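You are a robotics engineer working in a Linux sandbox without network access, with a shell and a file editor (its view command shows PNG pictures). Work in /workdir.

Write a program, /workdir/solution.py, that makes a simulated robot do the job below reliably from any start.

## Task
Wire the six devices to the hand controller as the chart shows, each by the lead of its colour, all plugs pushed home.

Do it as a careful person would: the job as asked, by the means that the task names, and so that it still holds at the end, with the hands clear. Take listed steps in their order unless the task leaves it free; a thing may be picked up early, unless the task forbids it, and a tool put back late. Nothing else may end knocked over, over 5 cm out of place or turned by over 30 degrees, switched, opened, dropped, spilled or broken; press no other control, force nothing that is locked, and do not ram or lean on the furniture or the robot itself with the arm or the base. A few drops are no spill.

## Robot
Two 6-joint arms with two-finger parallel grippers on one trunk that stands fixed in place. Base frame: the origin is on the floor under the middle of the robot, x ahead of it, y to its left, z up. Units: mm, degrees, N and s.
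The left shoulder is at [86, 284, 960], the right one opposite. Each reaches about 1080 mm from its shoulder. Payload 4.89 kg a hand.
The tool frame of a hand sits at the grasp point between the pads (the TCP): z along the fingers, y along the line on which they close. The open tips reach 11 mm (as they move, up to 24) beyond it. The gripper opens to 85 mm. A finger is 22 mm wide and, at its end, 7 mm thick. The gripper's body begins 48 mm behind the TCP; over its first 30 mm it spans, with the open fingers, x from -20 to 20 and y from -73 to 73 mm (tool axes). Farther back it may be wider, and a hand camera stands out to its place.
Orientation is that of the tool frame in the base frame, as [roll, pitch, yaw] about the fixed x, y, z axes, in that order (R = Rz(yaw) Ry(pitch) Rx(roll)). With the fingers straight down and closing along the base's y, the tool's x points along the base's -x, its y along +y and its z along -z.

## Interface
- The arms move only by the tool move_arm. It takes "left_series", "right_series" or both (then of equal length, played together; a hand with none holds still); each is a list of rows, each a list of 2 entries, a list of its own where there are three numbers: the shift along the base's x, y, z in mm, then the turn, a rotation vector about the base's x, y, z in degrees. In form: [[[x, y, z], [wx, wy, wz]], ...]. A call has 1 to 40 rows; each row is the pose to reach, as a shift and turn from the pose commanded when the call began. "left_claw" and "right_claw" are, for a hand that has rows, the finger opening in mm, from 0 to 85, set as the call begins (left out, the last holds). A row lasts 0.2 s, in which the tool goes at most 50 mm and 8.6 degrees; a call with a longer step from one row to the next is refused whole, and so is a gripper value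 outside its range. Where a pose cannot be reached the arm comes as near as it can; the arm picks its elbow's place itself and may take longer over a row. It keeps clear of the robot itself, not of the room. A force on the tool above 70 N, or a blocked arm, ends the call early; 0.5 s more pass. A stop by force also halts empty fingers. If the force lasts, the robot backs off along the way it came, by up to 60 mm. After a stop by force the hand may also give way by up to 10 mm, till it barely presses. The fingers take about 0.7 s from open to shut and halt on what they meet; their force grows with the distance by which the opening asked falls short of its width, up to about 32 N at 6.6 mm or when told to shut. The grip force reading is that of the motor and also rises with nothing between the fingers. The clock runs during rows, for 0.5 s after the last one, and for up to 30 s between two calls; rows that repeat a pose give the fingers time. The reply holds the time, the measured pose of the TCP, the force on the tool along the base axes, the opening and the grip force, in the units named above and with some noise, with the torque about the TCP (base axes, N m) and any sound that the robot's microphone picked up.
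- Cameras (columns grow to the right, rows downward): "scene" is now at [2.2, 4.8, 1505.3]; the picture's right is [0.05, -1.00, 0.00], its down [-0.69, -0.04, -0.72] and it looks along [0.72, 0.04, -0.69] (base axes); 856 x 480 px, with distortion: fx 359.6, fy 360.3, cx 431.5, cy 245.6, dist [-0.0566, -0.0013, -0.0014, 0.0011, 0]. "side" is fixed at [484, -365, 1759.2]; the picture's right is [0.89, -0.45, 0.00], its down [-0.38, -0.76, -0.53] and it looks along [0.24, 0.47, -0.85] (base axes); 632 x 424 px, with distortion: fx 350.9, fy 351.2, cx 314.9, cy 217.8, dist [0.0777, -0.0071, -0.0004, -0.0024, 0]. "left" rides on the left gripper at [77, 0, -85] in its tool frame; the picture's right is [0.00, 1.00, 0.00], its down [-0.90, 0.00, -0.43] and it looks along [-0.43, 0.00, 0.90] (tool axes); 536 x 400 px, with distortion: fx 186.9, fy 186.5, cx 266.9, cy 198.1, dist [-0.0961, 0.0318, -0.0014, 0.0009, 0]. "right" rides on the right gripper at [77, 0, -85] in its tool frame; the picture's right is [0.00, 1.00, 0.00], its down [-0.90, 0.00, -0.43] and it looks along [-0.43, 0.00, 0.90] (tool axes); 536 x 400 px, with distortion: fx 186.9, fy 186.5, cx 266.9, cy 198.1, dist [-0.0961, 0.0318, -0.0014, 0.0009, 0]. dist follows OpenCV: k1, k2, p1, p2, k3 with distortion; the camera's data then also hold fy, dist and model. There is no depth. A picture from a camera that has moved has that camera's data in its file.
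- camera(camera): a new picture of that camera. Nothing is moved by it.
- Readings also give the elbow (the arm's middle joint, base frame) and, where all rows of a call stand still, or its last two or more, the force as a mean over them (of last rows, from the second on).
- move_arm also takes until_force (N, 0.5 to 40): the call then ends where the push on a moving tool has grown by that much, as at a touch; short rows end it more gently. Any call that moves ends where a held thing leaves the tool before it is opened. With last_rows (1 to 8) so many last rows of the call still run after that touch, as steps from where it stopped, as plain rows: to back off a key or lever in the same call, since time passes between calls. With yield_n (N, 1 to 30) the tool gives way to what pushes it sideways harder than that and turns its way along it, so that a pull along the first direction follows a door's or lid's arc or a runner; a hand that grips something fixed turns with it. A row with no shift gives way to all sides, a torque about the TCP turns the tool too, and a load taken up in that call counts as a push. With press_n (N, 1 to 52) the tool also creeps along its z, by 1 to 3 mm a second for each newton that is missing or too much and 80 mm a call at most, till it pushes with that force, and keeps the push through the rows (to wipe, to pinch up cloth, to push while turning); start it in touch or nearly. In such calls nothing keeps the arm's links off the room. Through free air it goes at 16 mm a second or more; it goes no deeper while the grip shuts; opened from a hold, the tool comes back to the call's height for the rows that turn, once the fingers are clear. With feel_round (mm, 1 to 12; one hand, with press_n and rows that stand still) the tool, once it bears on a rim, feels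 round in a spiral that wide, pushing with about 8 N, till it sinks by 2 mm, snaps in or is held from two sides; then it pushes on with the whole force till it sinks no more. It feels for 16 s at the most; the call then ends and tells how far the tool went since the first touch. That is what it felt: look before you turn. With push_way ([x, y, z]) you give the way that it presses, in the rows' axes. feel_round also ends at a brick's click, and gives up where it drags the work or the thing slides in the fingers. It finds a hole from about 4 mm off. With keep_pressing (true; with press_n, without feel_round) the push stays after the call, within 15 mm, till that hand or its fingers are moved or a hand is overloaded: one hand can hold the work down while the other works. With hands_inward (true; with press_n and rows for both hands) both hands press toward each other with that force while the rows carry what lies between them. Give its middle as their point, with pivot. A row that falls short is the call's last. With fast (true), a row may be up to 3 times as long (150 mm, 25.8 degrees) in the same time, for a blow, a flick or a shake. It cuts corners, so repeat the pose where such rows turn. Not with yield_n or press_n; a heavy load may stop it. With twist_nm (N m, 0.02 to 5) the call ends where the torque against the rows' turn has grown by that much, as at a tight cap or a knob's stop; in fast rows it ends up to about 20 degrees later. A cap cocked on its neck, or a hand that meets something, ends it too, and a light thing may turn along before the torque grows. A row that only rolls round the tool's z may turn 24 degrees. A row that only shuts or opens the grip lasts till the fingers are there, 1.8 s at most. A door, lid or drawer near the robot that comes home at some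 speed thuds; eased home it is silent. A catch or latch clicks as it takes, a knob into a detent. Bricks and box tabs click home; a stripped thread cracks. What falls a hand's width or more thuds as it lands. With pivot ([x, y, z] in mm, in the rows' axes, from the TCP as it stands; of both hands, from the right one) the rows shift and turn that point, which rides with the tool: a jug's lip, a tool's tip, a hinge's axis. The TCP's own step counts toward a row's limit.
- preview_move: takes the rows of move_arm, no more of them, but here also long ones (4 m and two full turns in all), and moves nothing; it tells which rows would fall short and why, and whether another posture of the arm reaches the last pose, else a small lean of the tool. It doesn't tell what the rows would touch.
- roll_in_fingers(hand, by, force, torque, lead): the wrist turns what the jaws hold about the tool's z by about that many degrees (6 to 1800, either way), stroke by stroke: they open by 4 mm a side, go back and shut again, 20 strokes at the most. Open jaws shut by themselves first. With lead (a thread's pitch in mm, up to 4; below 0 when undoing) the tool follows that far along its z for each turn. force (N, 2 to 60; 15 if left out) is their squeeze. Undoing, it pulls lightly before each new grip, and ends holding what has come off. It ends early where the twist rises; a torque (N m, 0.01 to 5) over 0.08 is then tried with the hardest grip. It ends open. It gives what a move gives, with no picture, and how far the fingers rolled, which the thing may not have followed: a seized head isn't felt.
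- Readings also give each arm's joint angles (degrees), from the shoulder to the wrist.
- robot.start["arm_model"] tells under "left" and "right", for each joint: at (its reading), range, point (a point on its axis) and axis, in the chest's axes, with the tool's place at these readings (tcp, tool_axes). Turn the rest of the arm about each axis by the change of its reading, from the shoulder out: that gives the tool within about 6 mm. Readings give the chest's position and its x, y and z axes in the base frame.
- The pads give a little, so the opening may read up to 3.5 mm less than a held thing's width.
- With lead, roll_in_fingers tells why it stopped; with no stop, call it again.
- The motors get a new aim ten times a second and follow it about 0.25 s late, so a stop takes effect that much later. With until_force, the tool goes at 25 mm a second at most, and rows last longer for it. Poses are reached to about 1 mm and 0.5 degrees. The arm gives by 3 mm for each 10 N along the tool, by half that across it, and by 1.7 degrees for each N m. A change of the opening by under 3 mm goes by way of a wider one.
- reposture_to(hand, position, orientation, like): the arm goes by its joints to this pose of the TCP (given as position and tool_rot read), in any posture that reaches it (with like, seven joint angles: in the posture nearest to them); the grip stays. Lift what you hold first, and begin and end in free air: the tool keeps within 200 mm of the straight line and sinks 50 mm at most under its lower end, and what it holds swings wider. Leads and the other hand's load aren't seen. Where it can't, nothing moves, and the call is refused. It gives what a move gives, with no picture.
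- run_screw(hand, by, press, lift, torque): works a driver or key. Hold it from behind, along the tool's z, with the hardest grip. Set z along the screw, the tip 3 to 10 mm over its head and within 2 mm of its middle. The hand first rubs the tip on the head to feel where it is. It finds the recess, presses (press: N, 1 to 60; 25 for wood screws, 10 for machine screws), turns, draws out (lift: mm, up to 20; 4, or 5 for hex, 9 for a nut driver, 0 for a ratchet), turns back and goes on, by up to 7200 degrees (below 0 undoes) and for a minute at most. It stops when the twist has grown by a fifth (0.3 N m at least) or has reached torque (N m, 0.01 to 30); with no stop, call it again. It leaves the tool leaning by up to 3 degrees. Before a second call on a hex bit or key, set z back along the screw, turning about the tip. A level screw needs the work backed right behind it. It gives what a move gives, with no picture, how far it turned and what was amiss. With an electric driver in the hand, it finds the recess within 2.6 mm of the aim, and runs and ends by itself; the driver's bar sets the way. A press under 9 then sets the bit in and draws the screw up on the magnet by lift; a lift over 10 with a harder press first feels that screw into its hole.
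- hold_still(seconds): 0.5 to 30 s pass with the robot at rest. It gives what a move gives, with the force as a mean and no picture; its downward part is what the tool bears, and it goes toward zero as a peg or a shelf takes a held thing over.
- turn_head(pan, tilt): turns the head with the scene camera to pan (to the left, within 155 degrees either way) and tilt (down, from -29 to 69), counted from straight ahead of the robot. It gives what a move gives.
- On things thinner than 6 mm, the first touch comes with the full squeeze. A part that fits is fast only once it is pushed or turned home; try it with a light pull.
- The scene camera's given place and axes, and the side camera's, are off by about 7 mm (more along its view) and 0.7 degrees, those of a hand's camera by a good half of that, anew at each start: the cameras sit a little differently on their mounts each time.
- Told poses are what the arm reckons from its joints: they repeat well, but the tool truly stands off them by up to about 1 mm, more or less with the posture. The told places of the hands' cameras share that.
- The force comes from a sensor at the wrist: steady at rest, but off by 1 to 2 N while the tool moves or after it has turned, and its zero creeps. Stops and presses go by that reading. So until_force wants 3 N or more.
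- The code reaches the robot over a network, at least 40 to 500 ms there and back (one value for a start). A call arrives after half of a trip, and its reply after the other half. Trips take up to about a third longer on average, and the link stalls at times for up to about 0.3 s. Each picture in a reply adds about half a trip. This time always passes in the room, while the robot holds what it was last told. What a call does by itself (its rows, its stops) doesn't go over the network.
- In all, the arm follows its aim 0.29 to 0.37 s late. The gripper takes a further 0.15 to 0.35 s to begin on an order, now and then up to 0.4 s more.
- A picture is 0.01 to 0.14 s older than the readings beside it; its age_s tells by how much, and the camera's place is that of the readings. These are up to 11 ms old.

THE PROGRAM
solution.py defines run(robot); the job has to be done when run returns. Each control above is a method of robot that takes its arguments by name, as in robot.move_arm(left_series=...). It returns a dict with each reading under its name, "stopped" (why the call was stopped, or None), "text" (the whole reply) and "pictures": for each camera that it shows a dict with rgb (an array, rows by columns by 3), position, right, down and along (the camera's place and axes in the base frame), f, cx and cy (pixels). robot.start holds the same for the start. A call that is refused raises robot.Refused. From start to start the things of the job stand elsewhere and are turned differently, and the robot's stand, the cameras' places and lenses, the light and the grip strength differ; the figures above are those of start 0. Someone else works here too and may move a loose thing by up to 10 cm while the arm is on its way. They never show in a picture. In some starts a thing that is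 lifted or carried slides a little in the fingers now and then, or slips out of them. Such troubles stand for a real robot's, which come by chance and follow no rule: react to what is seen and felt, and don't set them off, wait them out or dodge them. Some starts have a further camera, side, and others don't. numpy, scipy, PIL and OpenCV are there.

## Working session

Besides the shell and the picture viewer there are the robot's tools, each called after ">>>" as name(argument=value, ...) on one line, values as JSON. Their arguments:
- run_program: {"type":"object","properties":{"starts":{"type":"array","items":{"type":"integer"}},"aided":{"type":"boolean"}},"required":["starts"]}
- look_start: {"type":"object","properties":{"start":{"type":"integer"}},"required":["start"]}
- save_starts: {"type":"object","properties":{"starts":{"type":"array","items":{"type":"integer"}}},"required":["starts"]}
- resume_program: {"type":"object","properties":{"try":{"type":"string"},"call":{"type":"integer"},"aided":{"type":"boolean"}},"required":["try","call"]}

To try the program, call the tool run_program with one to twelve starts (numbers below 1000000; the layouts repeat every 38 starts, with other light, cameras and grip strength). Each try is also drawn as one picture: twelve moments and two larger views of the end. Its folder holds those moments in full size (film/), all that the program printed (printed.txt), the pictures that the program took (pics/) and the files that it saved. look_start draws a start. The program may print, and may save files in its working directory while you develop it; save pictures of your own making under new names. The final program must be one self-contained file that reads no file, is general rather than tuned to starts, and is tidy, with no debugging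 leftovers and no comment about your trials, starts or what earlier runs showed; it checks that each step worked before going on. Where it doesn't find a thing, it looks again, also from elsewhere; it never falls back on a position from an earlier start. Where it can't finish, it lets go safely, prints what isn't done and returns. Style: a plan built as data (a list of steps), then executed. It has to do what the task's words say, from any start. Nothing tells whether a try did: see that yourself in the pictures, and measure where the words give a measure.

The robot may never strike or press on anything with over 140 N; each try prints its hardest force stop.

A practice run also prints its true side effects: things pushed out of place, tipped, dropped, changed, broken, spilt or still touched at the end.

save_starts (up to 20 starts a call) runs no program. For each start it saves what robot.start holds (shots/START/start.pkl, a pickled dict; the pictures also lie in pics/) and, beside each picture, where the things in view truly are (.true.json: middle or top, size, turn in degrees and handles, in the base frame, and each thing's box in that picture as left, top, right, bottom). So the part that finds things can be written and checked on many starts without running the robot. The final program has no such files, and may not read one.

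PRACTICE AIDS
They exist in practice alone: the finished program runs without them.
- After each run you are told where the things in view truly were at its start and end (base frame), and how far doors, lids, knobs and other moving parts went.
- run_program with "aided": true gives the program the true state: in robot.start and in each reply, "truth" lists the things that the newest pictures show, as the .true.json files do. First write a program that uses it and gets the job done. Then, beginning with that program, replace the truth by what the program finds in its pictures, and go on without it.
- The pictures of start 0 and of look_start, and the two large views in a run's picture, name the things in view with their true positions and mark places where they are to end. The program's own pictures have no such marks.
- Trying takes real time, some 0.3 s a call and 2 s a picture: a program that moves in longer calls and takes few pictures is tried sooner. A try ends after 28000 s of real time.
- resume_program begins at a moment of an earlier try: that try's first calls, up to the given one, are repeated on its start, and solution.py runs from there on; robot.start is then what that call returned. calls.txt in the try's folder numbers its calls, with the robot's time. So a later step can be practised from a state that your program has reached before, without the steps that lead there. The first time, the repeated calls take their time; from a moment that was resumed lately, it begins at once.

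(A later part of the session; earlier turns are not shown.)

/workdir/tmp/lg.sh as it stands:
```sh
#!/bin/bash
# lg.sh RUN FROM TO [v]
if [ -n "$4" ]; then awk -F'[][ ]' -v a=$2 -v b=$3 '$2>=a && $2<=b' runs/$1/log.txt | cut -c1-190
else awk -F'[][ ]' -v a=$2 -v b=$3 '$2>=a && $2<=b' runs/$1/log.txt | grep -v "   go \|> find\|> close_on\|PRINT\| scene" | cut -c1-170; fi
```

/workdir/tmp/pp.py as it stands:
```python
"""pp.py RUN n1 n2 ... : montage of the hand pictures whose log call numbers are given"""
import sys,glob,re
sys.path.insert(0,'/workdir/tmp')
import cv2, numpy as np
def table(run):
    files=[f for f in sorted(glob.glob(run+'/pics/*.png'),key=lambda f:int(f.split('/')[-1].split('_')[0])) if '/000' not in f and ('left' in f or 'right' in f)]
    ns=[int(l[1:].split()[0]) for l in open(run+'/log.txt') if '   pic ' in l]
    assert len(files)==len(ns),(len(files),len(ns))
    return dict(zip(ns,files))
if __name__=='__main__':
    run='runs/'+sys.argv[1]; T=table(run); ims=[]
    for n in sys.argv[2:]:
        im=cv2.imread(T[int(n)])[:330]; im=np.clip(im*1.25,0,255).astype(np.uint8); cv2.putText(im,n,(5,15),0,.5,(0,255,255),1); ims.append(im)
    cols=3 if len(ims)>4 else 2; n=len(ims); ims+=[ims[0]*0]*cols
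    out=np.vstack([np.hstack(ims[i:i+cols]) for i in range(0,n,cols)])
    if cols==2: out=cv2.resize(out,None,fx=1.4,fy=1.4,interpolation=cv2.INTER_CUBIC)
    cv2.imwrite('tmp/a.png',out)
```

View /workdir/tmp/a.png

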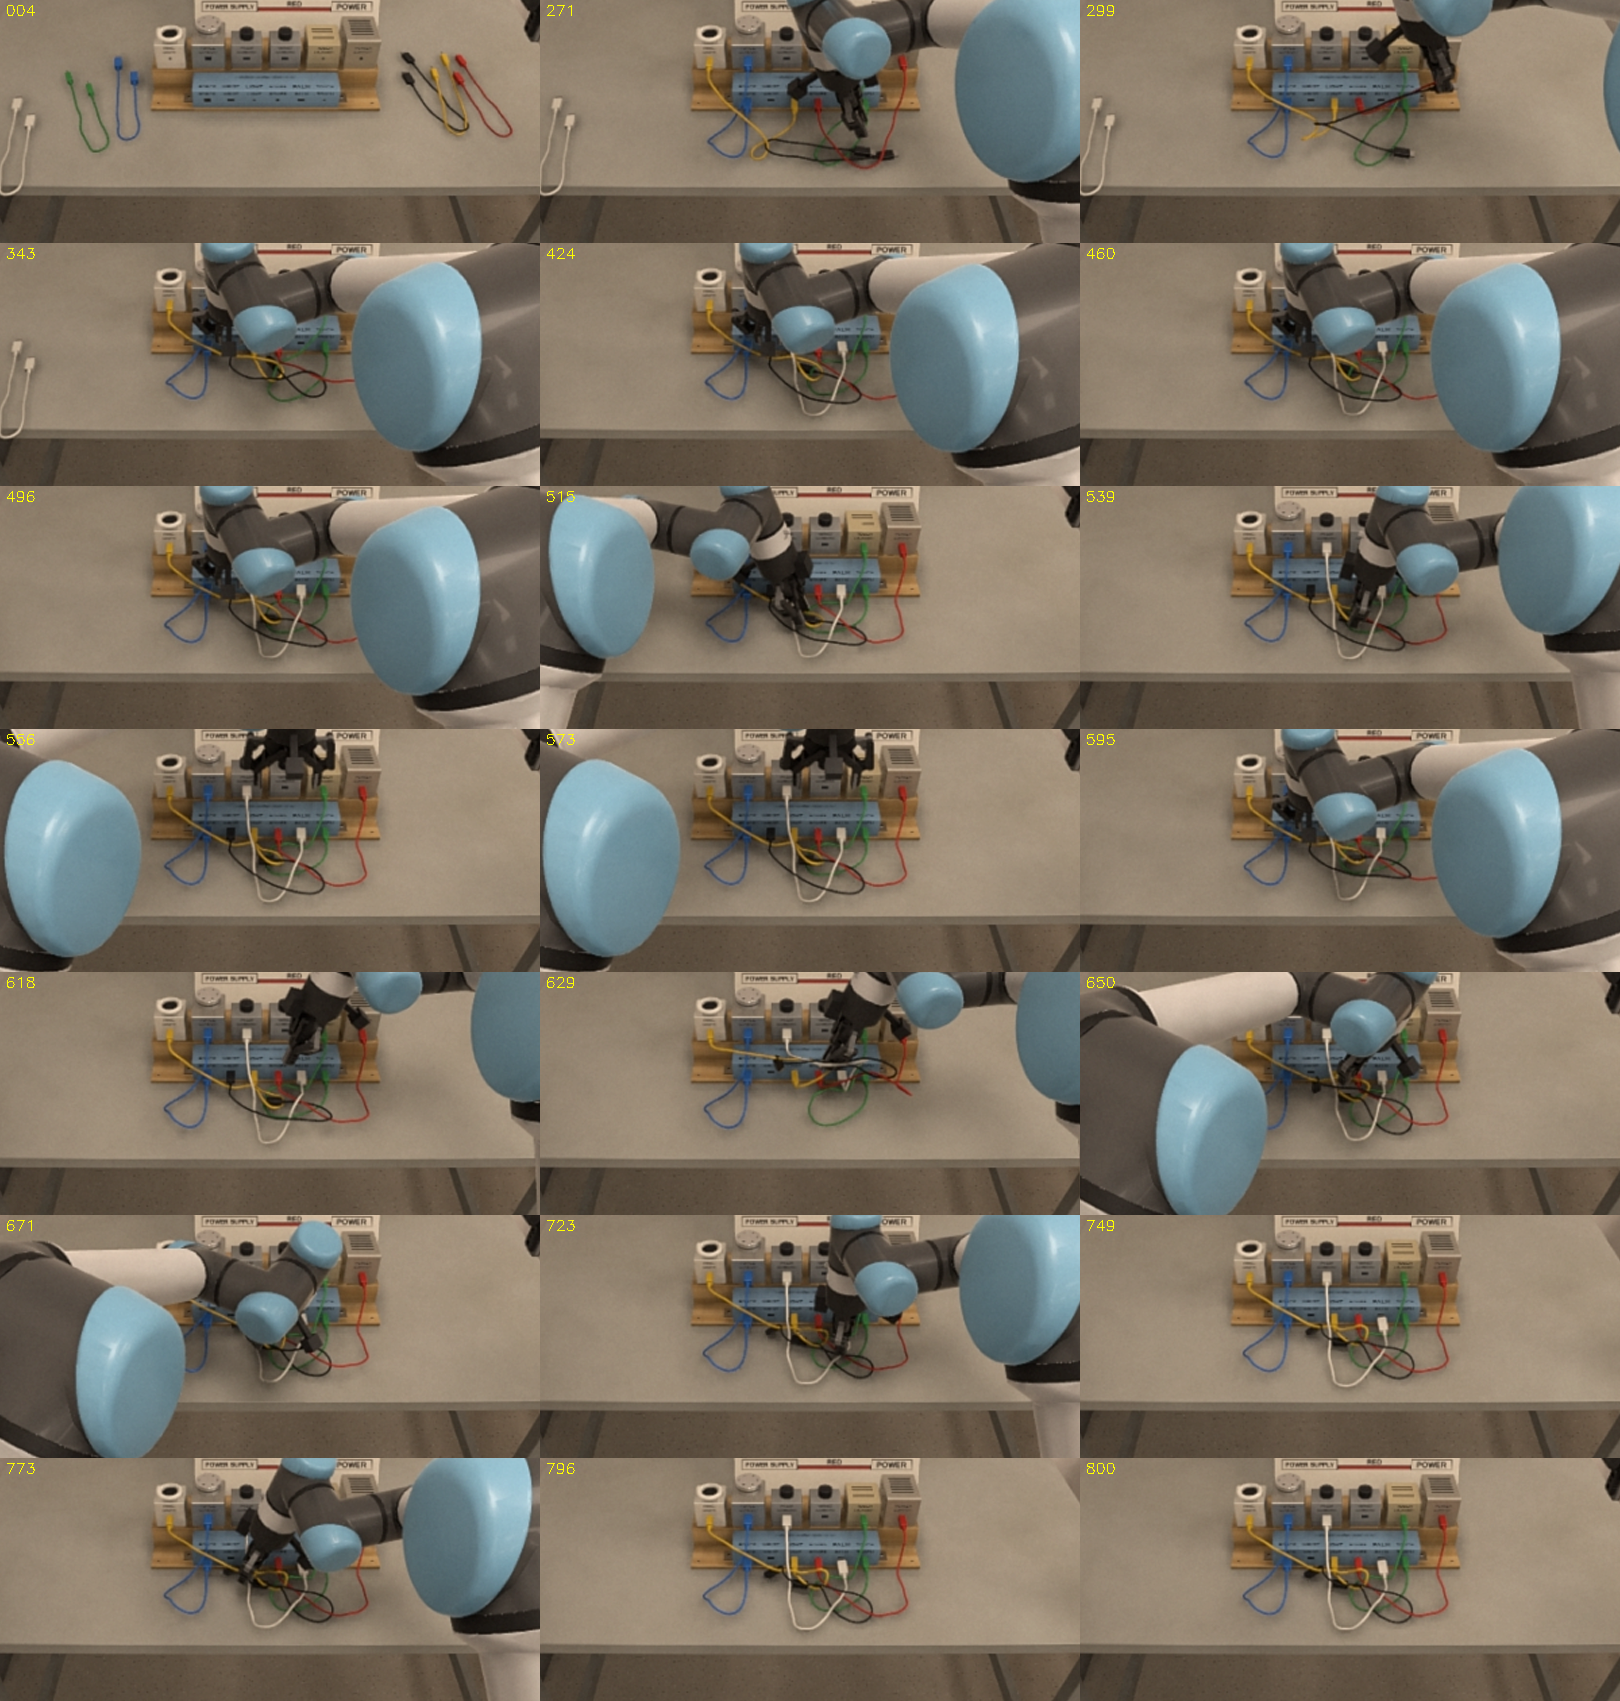

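```bash
cd /workdir && tmp/lg.sh 020_start25 0 380 | grep "   pic" | awk '{printf "%s %s %s %s %s | ", $1,$4,$5,$6,$7}'; ls runs/020_start25/film
```

```text
[005 left <[-30.7, 40.1, 174.4] | [007 left <[-9.2, 0.0, 125.3] | [009 left <[-25.7, -40.0, 79.8] | [011 left <[-24.8, 69.5, 80.6] | [013 left <[-29.9, 70.3, 95.0] | [015 left <[-30.7, 10.1, 94.9] | [017 left <[-39.6, 30.0, 70.2] | [019 left <[-29.6, 30.0, 129.9] | [022 left <[-40.2, 299.8, 174.6] | [024 left <[110.5, 400.2, 174.8] | [026 left <[-40.0, 480.1, 175.6] | [029 right <[-30.0, -40.4, 175.0] | [031 right <[-10.0, 0.1, 125.2] | [033 right <[-25.0, 39.9, 80.5] | [035 right <[-24.7, -70.0, 79.3] | [037 right <[-30.0, -69.8, 95.4] | [039 right <[-30.3, -10.4, 95.4] | [041 right <[-40.7, -30.0, 69.7] | [043 right <[-29.6, -29.8, 129.8] | [046 right <[-40.2, -300.3, 174.8] | [048 right <[110.6, -400.2, 175.3] | [050 right <[-40.0, -479.8, 174.7] | [053 left <[92.0, 390.7, 174.7] | [055 left <[57.8, 365.1, 65.3] | [074 left <[-60.3, 159.8, 174.9] | [076 left <[-73.2, 164.2, 65.2] | [092 left <[120.1, 297.4, 175.0] | [094 left <[142.5, 318.7, 64.8] | [113 left <[-59.5, 389.6, 174.7] | [115 left <[-98.0, 398.5, 64.8] | [132 right <[120.0, -386.1, 175.2] | [134 right <[107.5, -367.3, 64.7] | [153 right <[-59.4, -251.9, 175.1] | [155 right <[-109.6, -287.1, 64.7] | [172 right <[120.4, -427.2, 174.8] | [174 right <[94.5, -416.2, 65.4] | [193 right <[-59.8, -297.9, 175.0] | [195 right <[-77.7, -298.8, 64.8] | [211 right <[120.1, -315.9, 174.3] | [213 right <[109.7, -399.9, 175.6] | [215 right <[-39.2, -300.3, 174.5] | [217 right <[-40.6, -479.7, 175.0] | [219 right <[-39.8, -0.1, 175.4] | [222 left <[-40.4, 300.0, 175.2] | [224 left <[110.4, 400.4, 174.9] | [226 left <[-40.1, 480.2, 174.8] | [229 right <[-111.7, -95.6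, 65.3] | [233 right <[-60.1, -118.7, 174.7] | [235 right <[-40.0, 0.2, 175.1] | [237 right <[-40.3, -300.0, 175.3] | [239 right <[110.6, -400.2, 174.7] | [241 right <[-40.2, -480.3, 175.0] | [244 left <[-40.0, 299.7, 175.1] | [246 left <[110.3, 401.1, 175.1] | [248 left <[-39.9, 479.3, 175.0] | [251 right <[-120.4, -141.1, 64.5] | [263 right <[-59.8, -440.5, 175.3] | [265 right <[-40.3, -479.5, 174.9] | [267 right <[-39.8, -300.3, 175.2] | [269 right <[109.8, -400.3, 174.6] | [271 right <[-39.6, 0.6, 174.8] | [274 left <[-40.1, 299.9, 174.3] | [276 left <[110.0, 399.7, 175.4] | [278 left <[-39.8, 480.7, 175.4] | [281 right <[-92.4, -160.8, 65.3] | [303 left <[3.4, 485.1, 174.5] | [305 left <[-36.8, 465.8, 65.3] | [325 left <[-60.1, 206.0, 175.0] | [327 left <[-151.3, 193.3, 65.4] | [344 right <[-60.5, -206.1, 175.0] | [346 right <[-39.6, -300.3, 175.3] | [348 right <[-40.1, 0.6, 174.4] | [351 left <[-40.5, 299.8, 174.6] | [353 left <[109.9, 400.4, 175.4] | [355 left <[-39.5, 479.6, 175.1] | [379 right <[-60.1, -205.9, 174.2] | 00_0s.png
01_47s.png
02_151s.png
03_261s.png
04_409s.png
05_751s.png
06_932s.png
07_1189s.png
08_1377s.png
09_1496s.png
10_1806s.png
11_1814s.png
```

```bash
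cd /workdir && cat tmp/cross.py; echo ------; cat tmp/cross2.py; echo -----; cat tmp/dat.py; python tmp/pp.py 020_start25 48 132 134 153 155 219
```

```text
import sys; sys.path.insert(0,'tmp')
from dat import *
ims=[]
for s in (0,2,8,14,16,19,28,34):
    run=f'runs/006_start{s}'; vs=views(run)
    L=[v for v in vs if 'left' in v.name][-3:]+[v for v in vs if 'right' in v.name][-3:]
    best=0; M={c:0 for c in S.CHART}; rgb=0
    for v in L:
        si=sight(run,v.name); lay,sh,hid=si.layers(); sh=sh*~hid
        b=sh>best; best=np.maximum(best,sh)
        for c in M: M[c]=np.where(b,lay[c],M[c]).astype(np.float32)
        rgb=np.where(b[...,None],v.sample(v.rgb,S.MAP+S.Z*3),rgb)
    disc=cv2.getStructuringElement(cv2.MORPH_ELLIPSE,(11,11))
    gap={c:np.clip(cv2.morphologyEx(M[c],cv2.MORPH_CLOSE,disc)-M[c],0,1) for c in M}
    out=[]
    for a in M:
        for b in M:
            v=float((M[a]*S.ramp(gap[b],0.3,0.7)).sum())
            if a!=b and v>1.5: out.append(f'{a}>{b} {v:.0f}')
    print(s,out)
    im=rgb[::-1,::-1][60:440,110:930].astype(np.uint8).copy(); cv2.putText(im,str(s),(5,25),0,1,(255,0,0),2)
    ims.append(np.clip(im*1.3,0,255))
sheet(ims,2)
------
import sys; sys.path.insert(0,'tmp')
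from dat import *
ims=[]
for s,px,py in ((0,632,205),(2,1505-820,190),(8,712,655-380),(14,1480-820,590-380),(16,632,925-760),(19,1530-820,995-760),(28,200,1320-1140),(34,930-820,1350-1140)):
    run=f'runs/006_start{s}'; vs=views(run)
    c=S.MAP[::-1,::-1][60+py,110+px]
    L=[v for v in vs if 'left' in v.name][-3:]+[v for v in vs if 'right' in v.name][-3:]
    L=[v for v in L if 0<v.project(c)[1]<250]
    v=min(L,key=lambda v:np.linalg.norm(v.eye-c))
    g=S.grid(c[0]+np.arange(60,-60,-.3),c[1]+np.arange(60,-60,-.3),3)
    uv=v.project(g).astype(np.float32)
    im=cv2.remap(v.rgb,uv[...,0],uv[...,1],cv2.INTER_CUBIC); cv2.putText(im,str(s),(5,25),0,1,(255,0,0),2); ims.append(np.clip(im*1.3,0,255))
sheet(ims,4)
-----
import sys,glob,re,json,pickle
sys.path.insert(0,'/workdir'); sys.path.insert(0,'/workdir/tmp')
import numpy as np, cv2
from geo import load
import solution as S
def cal(run):
    out={}
    import os
    txt=open(run+'/printed.txt').read()
    for f in glob.glob(run+'/**/log.txt',recursive=True): txt+=open(f).read()
    for l in txt.split('\n'):
        if 'CAL ' in l:
            l=l[l.index('CAL '):]
            v=eval(l.split(' ',2)[2]); out[l.split()[1]]=(S.Frame(np.array(v[:3]),v[3]),np.array(v[4:]))
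    return out
def views(run,hand=None):
    c=cal(run); out=[]
    for f in sorted(glob.glob(run+'/pics/*.png')):
        h=f[:-4].split('_')[-1]
        if h in c and '/000' not in f and hand in (None,h):
            v=S.View(load(f[:-4]),*c[h]); v.name=f.split('/')[-1][:-4]; out.append(v)
    return out
def view(run,name):
    c=cal(run); f=glob.glob(f'{run}/pics/{name}*.png')[0]; h=f[:-4].split('_')[-1]
    return S.View(load(f[:-4]),*c[h])
def sheet(ims,cols,out='tmp/a.png'):
    n=len(ims); ims=list(ims)+[ims[0]*0]*cols
    cv2.imwrite(out,np.vstack([np.hstack(ims[i:i+cols]) for i in range(0,n,cols)])[...,::-1].astype(np.uint8))
def truth(s,frame):
    T={}
    for cc in ['scene','left','right','side']:
        for t in json.load(open(f'/workdir/shots/{s%38}/pics/000_{cc}.true.json'))['things']:
            if 'plug' in t['name']: T[(t['name'],tuple(t['centre']))]=t
    out=[]
    for k,t in sorted(T.items()):
        c=k[0].split()[0]; yaw=t['yaw']+90-frame.yaw
        out.append((c,frame.from_base(k[1])+S.turn(yaw)[:,0]*(10-S.SHAPES[c].tip)/2,yaw))
    return out
def hand_of(v,frame):
    p=v.picture; r,d,a=(np.array(p[k]) for k in ('right','down','along'))
    s,c=np.sin(np.radians(25.5)),np.cos(np.radians(25.5))
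    A=np.array([-c*d-s*a,r,-s*d+c*a]).T; tcp=np.array(p['position'])-A@[77,0,-85]
    arm=S.Arm.__new__(S.Arm); arm.frame=frame
    return arm.as_pose(tcp,A)
def sight(run,name,opening=85):
    v=view(run,name); h=glob.glob(f'{run}/pics/{name}*.png')[0][:-4].split('_')[-1]
    return S.Sight(v,hand_of(v,cal(run)[h][0]),opening)
PAL={'white':(255,255,255),'black':(255,0,255),'yellow':(255,255,0),'green':(0,255,0),'blue':(0,80,255),'red':(255,0,0)}
def paint(s):
    im=s.view.rgb*.3
    for c,m in s.colours.items(): im=im+(m*s.free)[...,None]*np.array(PAL[c])*.8
    im[...,2]+=(1-s.free)*70
    return np.clip(im,0,255).astype(np.uint8)
def draw(im,v,plug,col=(0,255,255),k=1,off=(0,0)):
    for part in plug.parts():
        cv2.polylines(im,[cv2.convexHull((((v.project(part)-off+.5)*k-.5)*16).astype(np.int32))],True,col,1,cv2.LINE_AA,4)
```

View /workdir/tmp/a.png

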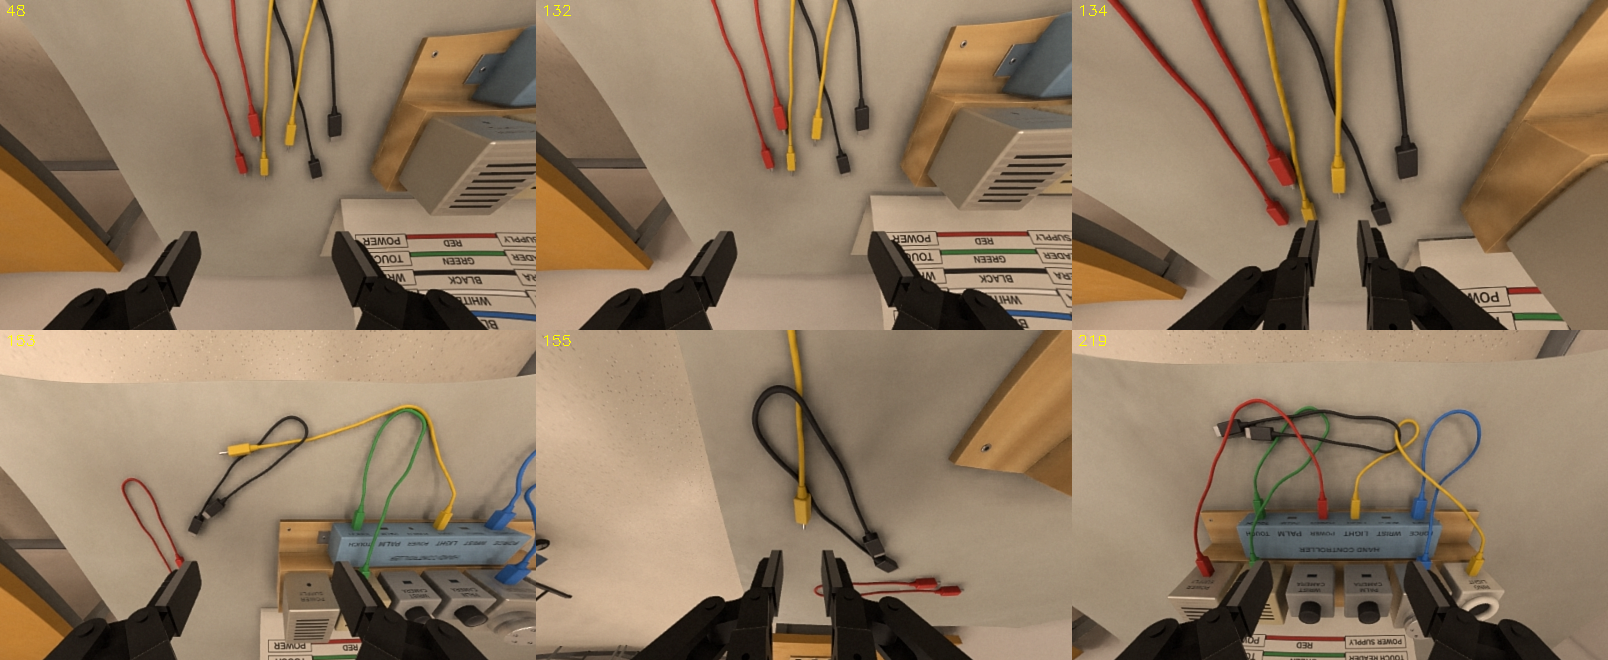

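```bash
cd /workdir && ls && cat build.sh && wc -l src/* && cat src/a_model.py src/b_view.py
```

```text
build.sh
log.txt
old
pics
runs
shots
solution.py
src
start0
tmp
#!/bin/bash
cd /workdir
cat src/a_model.py src/b_view.py src/c_sight.py src/d_arm.py src/e_grip.py src/f_job.py > solution.py
[ "$1" = final ] || cat src/y_dev.py $1 >> solution.py
python -c "import solution" && wc -l solution.py; rm -f log.txt
  122 src/a_model.py
  139 src/b_view.py
  255 src/c_sight.py
  194 src/d_arm.py
  185 src/e_grip.py
  390 src/f_job.py
   93 src/y_dev.py
   12 src/z_base.py
   26 src/z_exp.py
 1416 total
"""Wire six devices to the hand controller, each by the lead of its colour.

Lengths are in mm, angles in degrees, forces in N. All planning is done in the rig's frame:
origin on the table under the middle of the controller's front, x into the sockets, y to the
left, z up.
"""
import functools
import itertools
import re
from dataclasses import dataclass, replace

import cv2
import numpy as np
from scipy.optimize import least_squares, minimize
from scipy.spatial.transform import Rotation

# ---------------------------------------------------------------- the job and its parts

# The wiring chart: lead colour -> (controller port, device).
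CHART = {
    "yellow": ("LIGHT", "RING LIGHT"),
    "blue": ("FORCE", "FORCE SENSOR"),
    "white": ("PALM", "PALM CAMERA"),
    "black": ("WRIST", "WRIST CAMERA"),
    "green": ("TOUCH", "TOUCH READER"),
    "red": ("POWER", "POWER SUPPLY"),
}

# Middles of the labelled sockets' mouths.
SOCKETS = {name: np.array(place, float) for name, place in {
    "FORCE": (0, 115, 32), "WRIST": (0, 69, 32), "LIGHT": (0, 23, 32),
    "POWER": (0, -23, 32), "PALM": (0, -69, 32), "TOUCH": (0, -115, 32),
    "RING LIGHT": (64, 190, 85), "FORCE SENSOR": (64, 114, 85), "PALM CAMERA": (64, 38, 85),
    "WRIST CAMERA": (64, -38, 85), "TOUCH READER": (64, -114, 85), "POWER SUPPLY": (64, -190, 85),
}.items()}
COLOUR_OF = {socket: colour for colour, pair in CHART.items() for socket in pair}


@dataclass(frozen=True)
class Shape:
    """A plug's body (width, height), its metal tip's length and the hole that it goes into."""
    width: float
    height: float
    tip: float
    hole: tuple


SHAPES = {
    "yellow": Shape(12, 12, 14, (4.3, 4.3)), "green": Shape(12, 12, 14, (4.3, 4.3)),
    "white": Shape(17, 11, 9, (13, 5.5)), "black": Shape(17, 11, 9, (13, 5.5)),
    "blue": Shape(16, 14, 13, (13, 9)), "red": Shape(13, 13, 11, (6.3, 6.3)),
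}
BODY, RELIEF = 30.0, 10.0       # lengths of a plug's body and of the sleeve behind it
CABLE = 350.0                   # usable length of cable between two plugs
TABLE_HEIGHT = 740.0            # nominal; refined from the sockets' heights
TABLE = ((-195, 300), (-640, 640), (-20, 40))

# The rig as boxes (x range, y range, z range).
BOARD = ((-4, 182), (-231, 231), (0, 12))
CONTROLLER = ((0, 57), (-143, 143), (12, 56))
STEP = ((58, 182), (-231, 231), (0, 61))
DEVICES = ((64, 150), (-224, 224), (61, 130))
DEVICE_TOPS = ((72, 140), (-60, 218), (130, 148))
RIG = (BOARD, CONTROLLER, STEP, DEVICES, DEVICE_TOPS)
SEATED_PLUGS = (((-40, 0), (-123, 123), (25, 39)), ((24, 64), (-197, 197), (78, 92)))

X, Y, Z = np.eye(3)
SIDE = {"left": 1, "right": -1}


class Setback(Exception):
    """A step did not go as planned; the message says how."""


def turn(yaw=0.0, pitch=0.0):
    """Rotation that lifts the x axis by pitch and then swings it by yaw."""
    a, b = np.radians([yaw, pitch])
    ca, sa, cb, sb = np.cos(a), np.sin(a), np.cos(b), np.sin(b)
    return np.array([[ca * cb, -sa, -ca * sb], [sa * cb, ca, -sa * sb], [sb, 0, cb]])


def wrap(angle):
    return (angle + 180.0) % 360.0 - 180.0


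def distance(a, b):
    """The distance between two places as seen from above."""
    return float(np.linalg.norm(np.subtract(a[:2], b[:2])))


def corners(box):
    return np.array(list(itertools.product(*box)), float)


def box_distance(points, box):
    low, high = np.array(box, float).T
    return np.linalg.norm(np.maximum(np.maximum(low - points, points - high), 0), axis=-1)


def rig_distance(points):
    return np.min([box_distance(points, box) for box in RIG], axis=0)


@dataclass(frozen=True)
class Frame:
    """Where the rig's frame stands in the robot's base frame."""
    origin: np.ndarray
    yaw: float

    @property
    def axes(self):
        return turn(self.yaw)

    def to_base(self, points):
        return np.asarray(points, float) @ self.axes.T + self.origin

    def from_base(self, points):
        return (np.asarray(points, float) - self.origin) @ self.axes

    def shifted(self, x, y, yaw, z=0.0):
        return Frame(self.origin + (x, y, z), self.yaw + yaw)


# ---------------------------------------------------------------- pictures

class View:
    """A picture with its camera placed in the rig's frame.

    mount is the camera's error on its mount: a shift and a rotation vector in its own axes.
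    """

    def __init__(self, picture, frame, mount=(0,) * 6):
        self.picture = picture
        self.rgb = np.asarray(picture["rgb"])
        axes = np.array([picture["right"], picture["down"], picture["along"]], float).T
        self.eye = frame.from_base(np.asarray(picture["position"]) + axes @ mount[:3])
        self.axes = frame.axes.T @ axes @ Rotation.from_rotvec(mount[3:], degrees=True).as_matrix()
        self.focal = np.array([picture["f"], picture.get("fy", picture["f"])], float)
        self.centre = np.array([picture["cx"], picture["cy"]], float)
        self.dist = np.array(picture.get("dist", (0,) * 5), float)

    def project(self, points):
        local = (np.asarray(points, float) - self.eye) @ self.axes
        depth = np.maximum(local[..., 2], 1e-3)
        x, y = np.clip(local[..., 0] / depth, -2.2, 2.2), np.clip(local[..., 1] / depth, -2.2, 2.2)
        k1, k2, p1, p2, k3 = self.dist
        r = x * x + y * y
        gain = 1 + r * (k1 + r * (k2 + r * k3))
        bent = np.stack([x * gain + 2 * p1 * x * y + p2 * (r + 2 * x * x),
                         y * gain + p1 * (r + 2 * y * y) + 2 * p2 * x * y], axis=-1)
        return bent * self.focal + self.centre

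    def sample(self, image, points):
        """The image's values at a grid of points in space; zero outside the picture."""
        pixels = self.project(points).astype(np.float32)
        return cv2.remap(image, pixels[..., 0], pixels[..., 1], cv2.INTER_LINEAR)

    def outline(self, points):
        """Mask (0 to 1) of the convex body with these corners."""
        mask = np.zeros(self.rgb.shape[:2], np.uint8)
        hull = cv2.convexHull(np.round(self.project(points) * 16).astype(np.int32))
        cv2.fillConvexPoly(mask, hull, 255, cv2.LINE_AA, 4)
        return mask.astype(np.float32) / 255


def grid(xs, ys, zs):
    """Points of a plane: one of the three coordinates is a single number."""
    return np.squeeze(np.stack(np.meshgrid(xs, ys, zs, indexing="ij"), axis=-1)).astype(float)


def ramp(values, low, high):
    return np.clip((values - low) / (high - low), 0, 1).astype(np.float32)


def search(cost, start, steps, rounds=300):
    """Downhill search for the least cost from start, with first steps of these sizes."""
    start = np.asarray(start, float)
    options = dict(initial_simplex=np.vstack([start, start + np.diag(steps)]),
                   xatol=0.03, fatol=1e-3, maxfev=rounds)
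    return minimize(cost, start, method="Nelder-Mead", options=options)


# ---------------------------------------------------------------- finding the rig

def blueness(view, table):
    """How surely each pixel is the controller's blue, given points that show bare table."""
    rgb = view.rgb.astype(np.float32) + 3
    seen = view.sample(rgb, table).reshape(-1, 3)
    relative = np.log(rgb / np.median(seen[seen.min(axis=1) > 0], axis=0))
    return ramp(relative[..., 2] - relative[..., 0], 0.15, 0.40)


def fit_controller(picture, frame, blue, free=1.0):
    """Shift the frame until the controller's outline covers the blue; also the share covered."""
    def cost(shift):
        return -(View(picture, frame.shifted(*shift)).outline(corners(CONTROLLER)) * (blue - 0.4) * free).sum()

    frame = frame.shifted(*search(cost, (0, 0, 0), (12, 12, 2)).x)
    mask = View(picture, frame).outline(corners(CONTROLLER)) * free
    return frame, (mask * blue).sum() / max(mask.sum(), 1)


def spot_rig(picture):
    """The rig's rough frame from a wide picture of the table, or None."""
    table = Frame(np.array([0, 0, TABLE_HEIGHT]), 0.0)
    view = View(picture, table)
    blue = blueness(view, grid(np.arange(650, 1000, 10), np.arange(-400, 400, 10), 0))
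    plane = grid(np.arange(550, 1150, 4), np.arange(-550, 550, 4), 40)
    flat = view.sample(blue, plane)
    score = cv2.boxFilter(flat, -1, (70, 20)) - cv2.boxFilter(flat, -1, (100, 40))
    x, y, _ = plane[np.unravel_index(score.argmax(), score.shape)]
    frame, covered = fit_controller(picture, table.shifted(x - 30, y, 0), blue)
    return frame if covered > 0.6 else None


def find_hole(view, socket, reach):
    """Where a socket's hole shows on its face within reach of its place, or None."""
    step = 0.25
    width, height = SHAPES[COLOUR_OF[socket]].hole
    half = np.array([width, height]) / 2 + 3
    ys, zs = (np.arange(-h, h + step / 2, step) for h in half)
    if width == height:
        inside = np.hypot(ys[:, None], zs) <= width / 2
    else:
        inside = (abs(ys[:, None]) <= width / 2) & (abs(zs) <= height / 2)
    pixel = np.linalg.norm(view.eye - SOCKETS[socket]) / view.focal[0]
    pattern = cv2.GaussianBlur(1 - inside.astype(np.float32), (0, 0), 0.6 * pixel / step)
    ys, zs = (np.arange(-h - reach, h + reach + step / 2, step) for h in half)
    face = view.sample(view.rgb.astype(np.float32).mean(axis=2), SOCKETS[socket] + grid(0, ys, zs))
    match = cv2.matchTemplate(face, pattern, cv2.TM_CCOEFF_NORMED)
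    i, j = np.unravel_index(match.argmax(), match.shape)
    if match[i, j] < 0.85 or not (0 < i < match.shape[0] - 1 and 0 < j < match.shape[1] - 1):
        return None
    return SOCKETS[socket] + (0, ys[i] + half[0], zs[j] + half[1])


def adjust(pictures, frame, mount, reach):
    """Fit the rig's frame and a hand camera's mount to the holes that its pictures show."""
    sightings = []
    for picture in pictures:
        view = View(picture, frame, mount)
        holes = {name: find_hole(view, name, reach) for name in SOCKETS}
        names = [name for name in holes if holes[name] is not None]
        if names:
            sightings.append((picture, np.array([SOCKETS[name] for name in names]),
                              view.project([holes[name] for name in names])))
    count = sum(len(places) for _, places, _ in sightings)
    if count < 3 * len(pictures):
        raise Setback("too few sockets are seen")

    def misfit(v):
        errors = [(View(picture, frame.shifted(*v[:4]), v[4:]).project(places) - pixels).ravel()
                  for picture, places, pixels in sightings]
        height = frame.origin[2] + v[3] - TABLE_HEIGHT
        return np.concatenate(errors + [v[4:7] / 12, v[7:] / 1.5, [height / 3]])

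    fit = least_squares(misfit, np.r_[np.zeros(4), mount], loss="soft_l1", f_scale=0.4)
    if np.median(abs(fit.fun)) > 1.5:
        raise Setback("the sockets are not where the rig's shape puts them")
    return frame.shifted(*fit.x[:4]), fit.x[4:]
```

```bash
cd /workdir && cat src/c_sight.py
```

```text
# ---------------------------------------------------------------- finding the leads

# Colours of the leads, as multiples of the table's colour.
TINTS = {"yellow": (1.37, 1.16, 0.38), "green": (0.46, 0.92, 0.55),
         "blue": (0.43, 0.79, 1.41), "red": (1.14, 0.43, 0.40)}

CELL = 3.0
MAP_X, MAP_Y = np.arange(-200, 310, CELL), np.arange(-660, 660, CELL)
MAP = grid(MAP_X, MAP_Y, 0)


def on_map(layer, points):
    """A map layer's values under these points."""
    points = np.asarray(points, float)
    i = np.clip(np.round((points[..., 0] - MAP_X[0]) / CELL), 0, len(MAP_X) - 1).astype(int)
    j = np.clip(np.round((points[..., 1] - MAP_Y[0]) / CELL), 0, len(MAP_Y) - 1).astype(int)
    return layer[i, j]


def finger_end(opening):
    """How far the fingertips reach beyond the TCP at this opening."""
    return np.sqrt(57.0 ** 2 - (opening / 2 - 5) ** 2) - 32.8


def gripper_parts(opening, margin=0.0):
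    """The gripper as convex pieces, each a set of corners in the tool's frame."""
    inner, end, m = opening / 2, finger_end(opening), margin
    parts = [corners(((-20 - m, 20 + m), (-40, 40), (-85, -48 + m))),
             corners(((-38, 38), (-38, 38), (-142, -72)))]
    for side in (1, -1):
        flip = np.array([1, side, 1])
        tip = corners(((-11 - m, 11 + m), (inner - m, inner + 7.5 + m), (end - 4, end + m)))
        root = corners(((-14 - m, 14 + m), (inner - m, inner + 15 + m), (end - 38, end - 36)))
        joint = corners(((-20 - m, 20 + m), (inner + 1 - m, inner + 29 + m), (end - 56, end - 42)))
        knuckle = corners(((-20 - m, 20 + m), (8, 73 + m), (-75, -55)))
        parts += [np.vstack(pair) * flip for pair in ((tip, root), (root, joint), (joint, knuckle))]
    return parts


def unhidden(view, hand, opening):
    """Mask of the part of a hand camera's picture that its own gripper leaves free."""
    return 1 - np.max([view.outline(part @ hand.axes.T + hand.tcp) for part in gripper_parts(opening, 1.5)], axis=0)


@dataclass(frozen=True)
class Plug:
    """A plug: the middle of its body and the way its tip points."""
    colour: str
    centre: np.ndarray
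    yaw: float
    score: float = 0.0
    on_edge: bool = False       # standing on its narrow side

    @property
    def shape(self):
        shape = SHAPES[self.colour]
        return replace(shape, width=shape.height, height=shape.width) if self.on_edge else shape

    def rolled(self):
        """The plug a quarter turn about its length further, lying on the table."""
        return replace(self, centre=np.r_[self.centre[:2], self.shape.width / 2], on_edge=not self.on_edge)

    def flat(self):
        return self.rolled() if self.on_edge else self

    def is_like(self, other):
        return distance(self.centre, other.centre) < 8 and abs(wrap(self.yaw - other.yaw)) < 30

    def along(self, length):
        return self.centre + length * turn(self.yaw)[:, 0]

    @property
    def tail(self):
        return self.along(-BODY / 2 - RELIEF)

    def parts(self):
        """Corners of the convex pieces that show the lead's colour."""
        w, h = self.shape.width / 2, self.shape.height / 2
        if self.colour == "white":      # only its lit top stands out from the table
            body = corners(((-BODY / 2, BODY / 2), (-w, w), (h - 1.5, h)))
        else:
            body = corners(((-BODY / 2, BODY / 2), (-w, w), (-h + 0.5, h - 0.5)))
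        ring = np.array([(0, 1, 0), (0, 0, 1), (0, -1, 0), (0, 0, -1)])
        sleeve = np.vstack([3.8 * ring - X * BODY / 2, 2.2 * ring - X * (BODY / 2 + RELIEF + 4)])
        return [part @ turn(self.yaw).T + self.centre for part in (body, sleeve)]


def distinct(plugs):
    """The plugs, best first, without those that are poorer readings of a better one."""
    kept = []
    for plug in sorted(plugs, key=lambda plug: -plug.score):
        if all(distance(plug.along(a), other.along(b)) > 9 for other in kept for a in (-8, 8) for b in (-16, -4, 8)):
            kept.append(plug)
    return kept


class Sight:
    """A hand camera's picture, sorted into the leads' colours."""

    def __init__(self, view, hand, opening):
        self.view = view
        self.free = unhidden(view, hand, opening)
        grown = np.array([(-3, 3)] * 3)
        self.free *= 1 - np.max([view.outline(self.edges(box + grown)) for box in RIG + SEATED_PLUGS], axis=0)
        rgb = cv2.GaussianBlur(view.rgb.astype(np.float32), (0, 0), 0.5) + 2
        table = grid(np.arange(-180, 300, 4), np.arange(-600, 600, 4), 0)
        shown = (view.sample(self.free, table) > 0.99) & self.ahead(table)
        sample = view.sample(rgb, table)[shown] if shown.sum() > 100 else rgb[self.free > 0.99]
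        rgb /= np.median(sample, axis=0)
        grey = rgb.mean(axis=2)
        chroma = rgb / grey[..., None] - 1
        strength = np.linalg.norm(chroma, axis=2)
        light = grey / self.lighting(grey, self.free * (strength < 0.12))
        self.colours = {"white": ramp(light, 1.06, 1.2) * ramp(strength, 0.16, 0.1),
                        "black": ramp(light, 0.62, 0.4) * ramp(strength, 0.36, 0.22)}
        for colour, tint in TINTS.items():
            own = np.array(tint, np.float32) / np.mean(tint) - 1
            share = chroma @ own / (own @ own)
            agreement = share * np.linalg.norm(own) / (strength + 1e-6)
            self.colours[colour] = ramp(share, 0.2, 0.65) * ramp(agreement, 0.84, 0.93) * ramp(light, 0.12, 0.2)
        self.colours = {colour: image * self.free for colour, image in self.colours.items()}

    @staticmethod
    def edges(box):
        """A box's corners and points along its edges, which the lens bends."""
        return grid(box[0], np.linspace(*box[1], 9), box[2]).reshape(-1, 3)

    @staticmethod
    def lighting(grey, bare):
        """The brightness that the bare table would have at each pixel."""
        size = grey.shape[::-1]
        small, bare = (cv2.resize(a.astype(np.float32), None, fx=0.25, fy=0.25, interpolation=cv2.INTER_AREA)
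                       for a in (grey, bare))
        bare = (bare > 0.9).astype(np.float32)
        level = np.ones_like(small)
        for spread, tolerance in ((16, 0.5), (8, 0.25), (4, 0.12)):
            weight = bare * (abs(np.log(small / level)) < tolerance)
            level = ((cv2.GaussianBlur(small * weight, (0, 0), spread) + 0.02 * level)
                     / (cv2.GaussianBlur(weight, (0, 0), spread) + 0.02))
        return cv2.resize(level, size)

    def ahead(self, points):
        offsets = points - self.view.eye
        return offsets @ self.view.axes[:, 2] > 0.45 * np.linalg.norm(offsets, axis=-1)

    def shows(self, points):
        return bool(self.view.sample(self.free, [points]).min() > 0.9)

    def room(self, colours):
        """For each cell of the map, how far it is to a lead of these colours or to a part not seen."""
        points = MAP + Z * 3
        clear = (self.view.sample(self.free, points) > 0.99) & self.ahead(points)
        for colour in colours:
            clear &= self.view.sample(cv2.dilate(self.colours[colour], np.ones((2, 2))), points) < 0.5
        return cv2.distanceTransform(clear.astype(np.uint8), cv2.DIST_L2, 3) * CELL

    def crowding(self, centre, yaw, width, colours):
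        """The share of the fingers' room on both sides of a thing that leads of these colours take."""
        across = np.arange(3, 16) + width / 2
        beside = grid(np.arange(-14, 12), np.r_[-across, across], 0) @ turn(yaw).T + (*centre[:2], 3)
        return float(np.mean(np.any([self.view.sample(self.colours[colour], beside) > 0.7 for colour in colours], axis=0)))

    def cable(self, plug):
        """Places along the cable behind a plug, each with the cable's heading there."""
        place, yaw = np.r_[plug.tail[:2], 3.5], plug.yaw
        swings = np.arange(-30, 31, 3)
        for _ in range(20):
            fan = [[place - step * turn(yaw + swing)[:, 0] for step in (6, 9, 12, 15)] for swing in swings]
            support = self.view.sample(self.colours[plug.colour], fan).mean(axis=1)
            if support.max() < 0.35:
                return
            yaw += np.average(swings, weights=np.maximum(support - 0.7 * support.max(), 0))
            place = place - 6 * turn(yaw)[:, 0]
            yield place, yaw

    def plugs(self, colour, around=None, radius=25.0):
        """The plugs of this colour that lie on the table, best first."""
        level = SHAPES[colour].height / 2
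        points = MAP + Z * (level + 2)
        usable = self.ahead(points) & (np.linalg.norm(points - self.view.eye, axis=-1) < 480)
        usable &= (points[..., 0] < BOARD[0][1]) | (abs(points[..., 1]) > BOARD[1][1] + 30)     # not the chart
        if around is not None:
            usable &= np.linalg.norm(points[..., :2] - around[:2], axis=-1) < radius
        flat = self.view.sample(self.colours[colour], points) * usable
        blobs = cv2.GaussianBlur(flat, (0, 0), 1.5) * (cv2.blur(flat, (17, 17)) < 0.5)
        peaks = np.argwhere((blobs > 0.45) & (blobs >= cv2.dilate(blobs, np.ones((5, 5)))))
        found = []
        for i, j in sorted(peaks, key=lambda peak: -blobs[tuple(peak)])[:10]:
            centre = np.r_[points[i, j, :2], level]
            patch = Patch(self, colour, centre)
            guess = min((Plug(colour, centre, yaw) for yaw in range(-180, 180, 15)), key=patch.cost)
            found += patch.readings(guess) + patch.readings(replace(guess, yaw=guess.yaw + 180))
        found = [plug for plug in found if plug.score > 0.55 and self.shows([plug.tail, plug.along(10)])]
        return [plug.flat() for plug in distinct(found)]


class Patch:
    """The part of a sight round one place, against which a plug's pose is judged."""

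    def __init__(self, sight, colour, centre):
        self.sight, self.view = sight, sight.view
        pixels = self.view.project(centre + corners(((-36, 36), (-36, 36), (-8, 8))))
        size = np.array(sight.free.shape[::-1])
        (left, top), (right, bottom) = (np.clip(edge, 0, size).astype(int)
                                        for edge in (pixels.min(axis=0) - 2, pixels.max(axis=0) + 3))
        window = np.s_[top:bottom, left:right]
        self.colour, self.free = sight.colours[colour][window].ravel(), sight.free[window].ravel()
        self.pixels = np.mgrid[window][::-1].reshape(2, -1).T.astype(np.float32)
        self.scale = self.view.focal[0] / np.linalg.norm(centre - self.view.eye)

    def outside(self, plug):
        """For each of the plug's pieces, how many pixels outside its outline each pixel lies."""
        distances = []
        for part in plug.parts():
            hull = cv2.convexHull(self.view.project(part).astype(np.float32))[:, 0]
            edges = np.roll(hull, -1, axis=0) - hull
            normals = edges[:, ::-1] * np.float32([1, -1]) / (np.linalg.norm(edges, axis=1, keepdims=True) + 1e-6)
            distances.append((normals @ self.pixels.T - np.sum(normals * hull, axis=1)[:, None]).max(axis=0))
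        return distances

    def cost(self, plug):
        """Least where the plug's outline covers its colour and follows that colour's edges."""
        gap = np.minimum(*self.outside(plug))
        rim = np.clip(gap / 0.8, -1, 1) * ramp(abs(gap), 1 + 2.5 * self.scale, 1)
        weights = ramp(gap, 0.8, -0.8) - 2 * rim
        return float(weights @ (self.free * (0.5 - self.colour))) / self.scale ** 2

    def score(self, plug):
        """Near 1 where the body, sleeve and cable show the colour and their surroundings don't."""
        body, sleeve = self.outside(plug)
        gap = np.minimum(body, sleeve) / self.scale

        def mean(region, default):
            weight = region * self.free
            return float(weight @ self.colour / weight.sum()) if weight.sum() > 0.6 * max(region.sum(), 3) else default

        cable = len(list(itertools.islice(self.sight.cable(plug), 4))) / 4
        return (0.75 * mean(body < 0, 0) + 0.15 * mean((sleeve < 0) & (body > 0), 0.3) + 0.1 * cable
                - mean((gap > 2) & (gap < 6), 0.1))

    def fit(self, guess):
        """Refine a plug's place and heading."""
        def plug_at(v):
            return replace(guess, centre=guess.centre + (v[0], v[1], 0), yaw=wrap(guess.yaw + v[2]))

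        plug = plug_at(search(lambda v: self.cost(plug_at(v)), (0, 0, 0), (3, 3, 10), 120).x)
        return replace(plug, score=self.score(plug))

    def readings(self, guess):
        """The fit of a plug and, where that looks different, of the same plug rolled onto its next side."""
        fit = self.fit(guess)
        if abs(fit.shape.width - fit.shape.height) < 4 or fit.score < 0.25:
            return [fit]
        return [replace(plug, score=plug.score - 0.05 * plug.on_edge) for plug in (fit, self.fit(fit.rolled()))]
```

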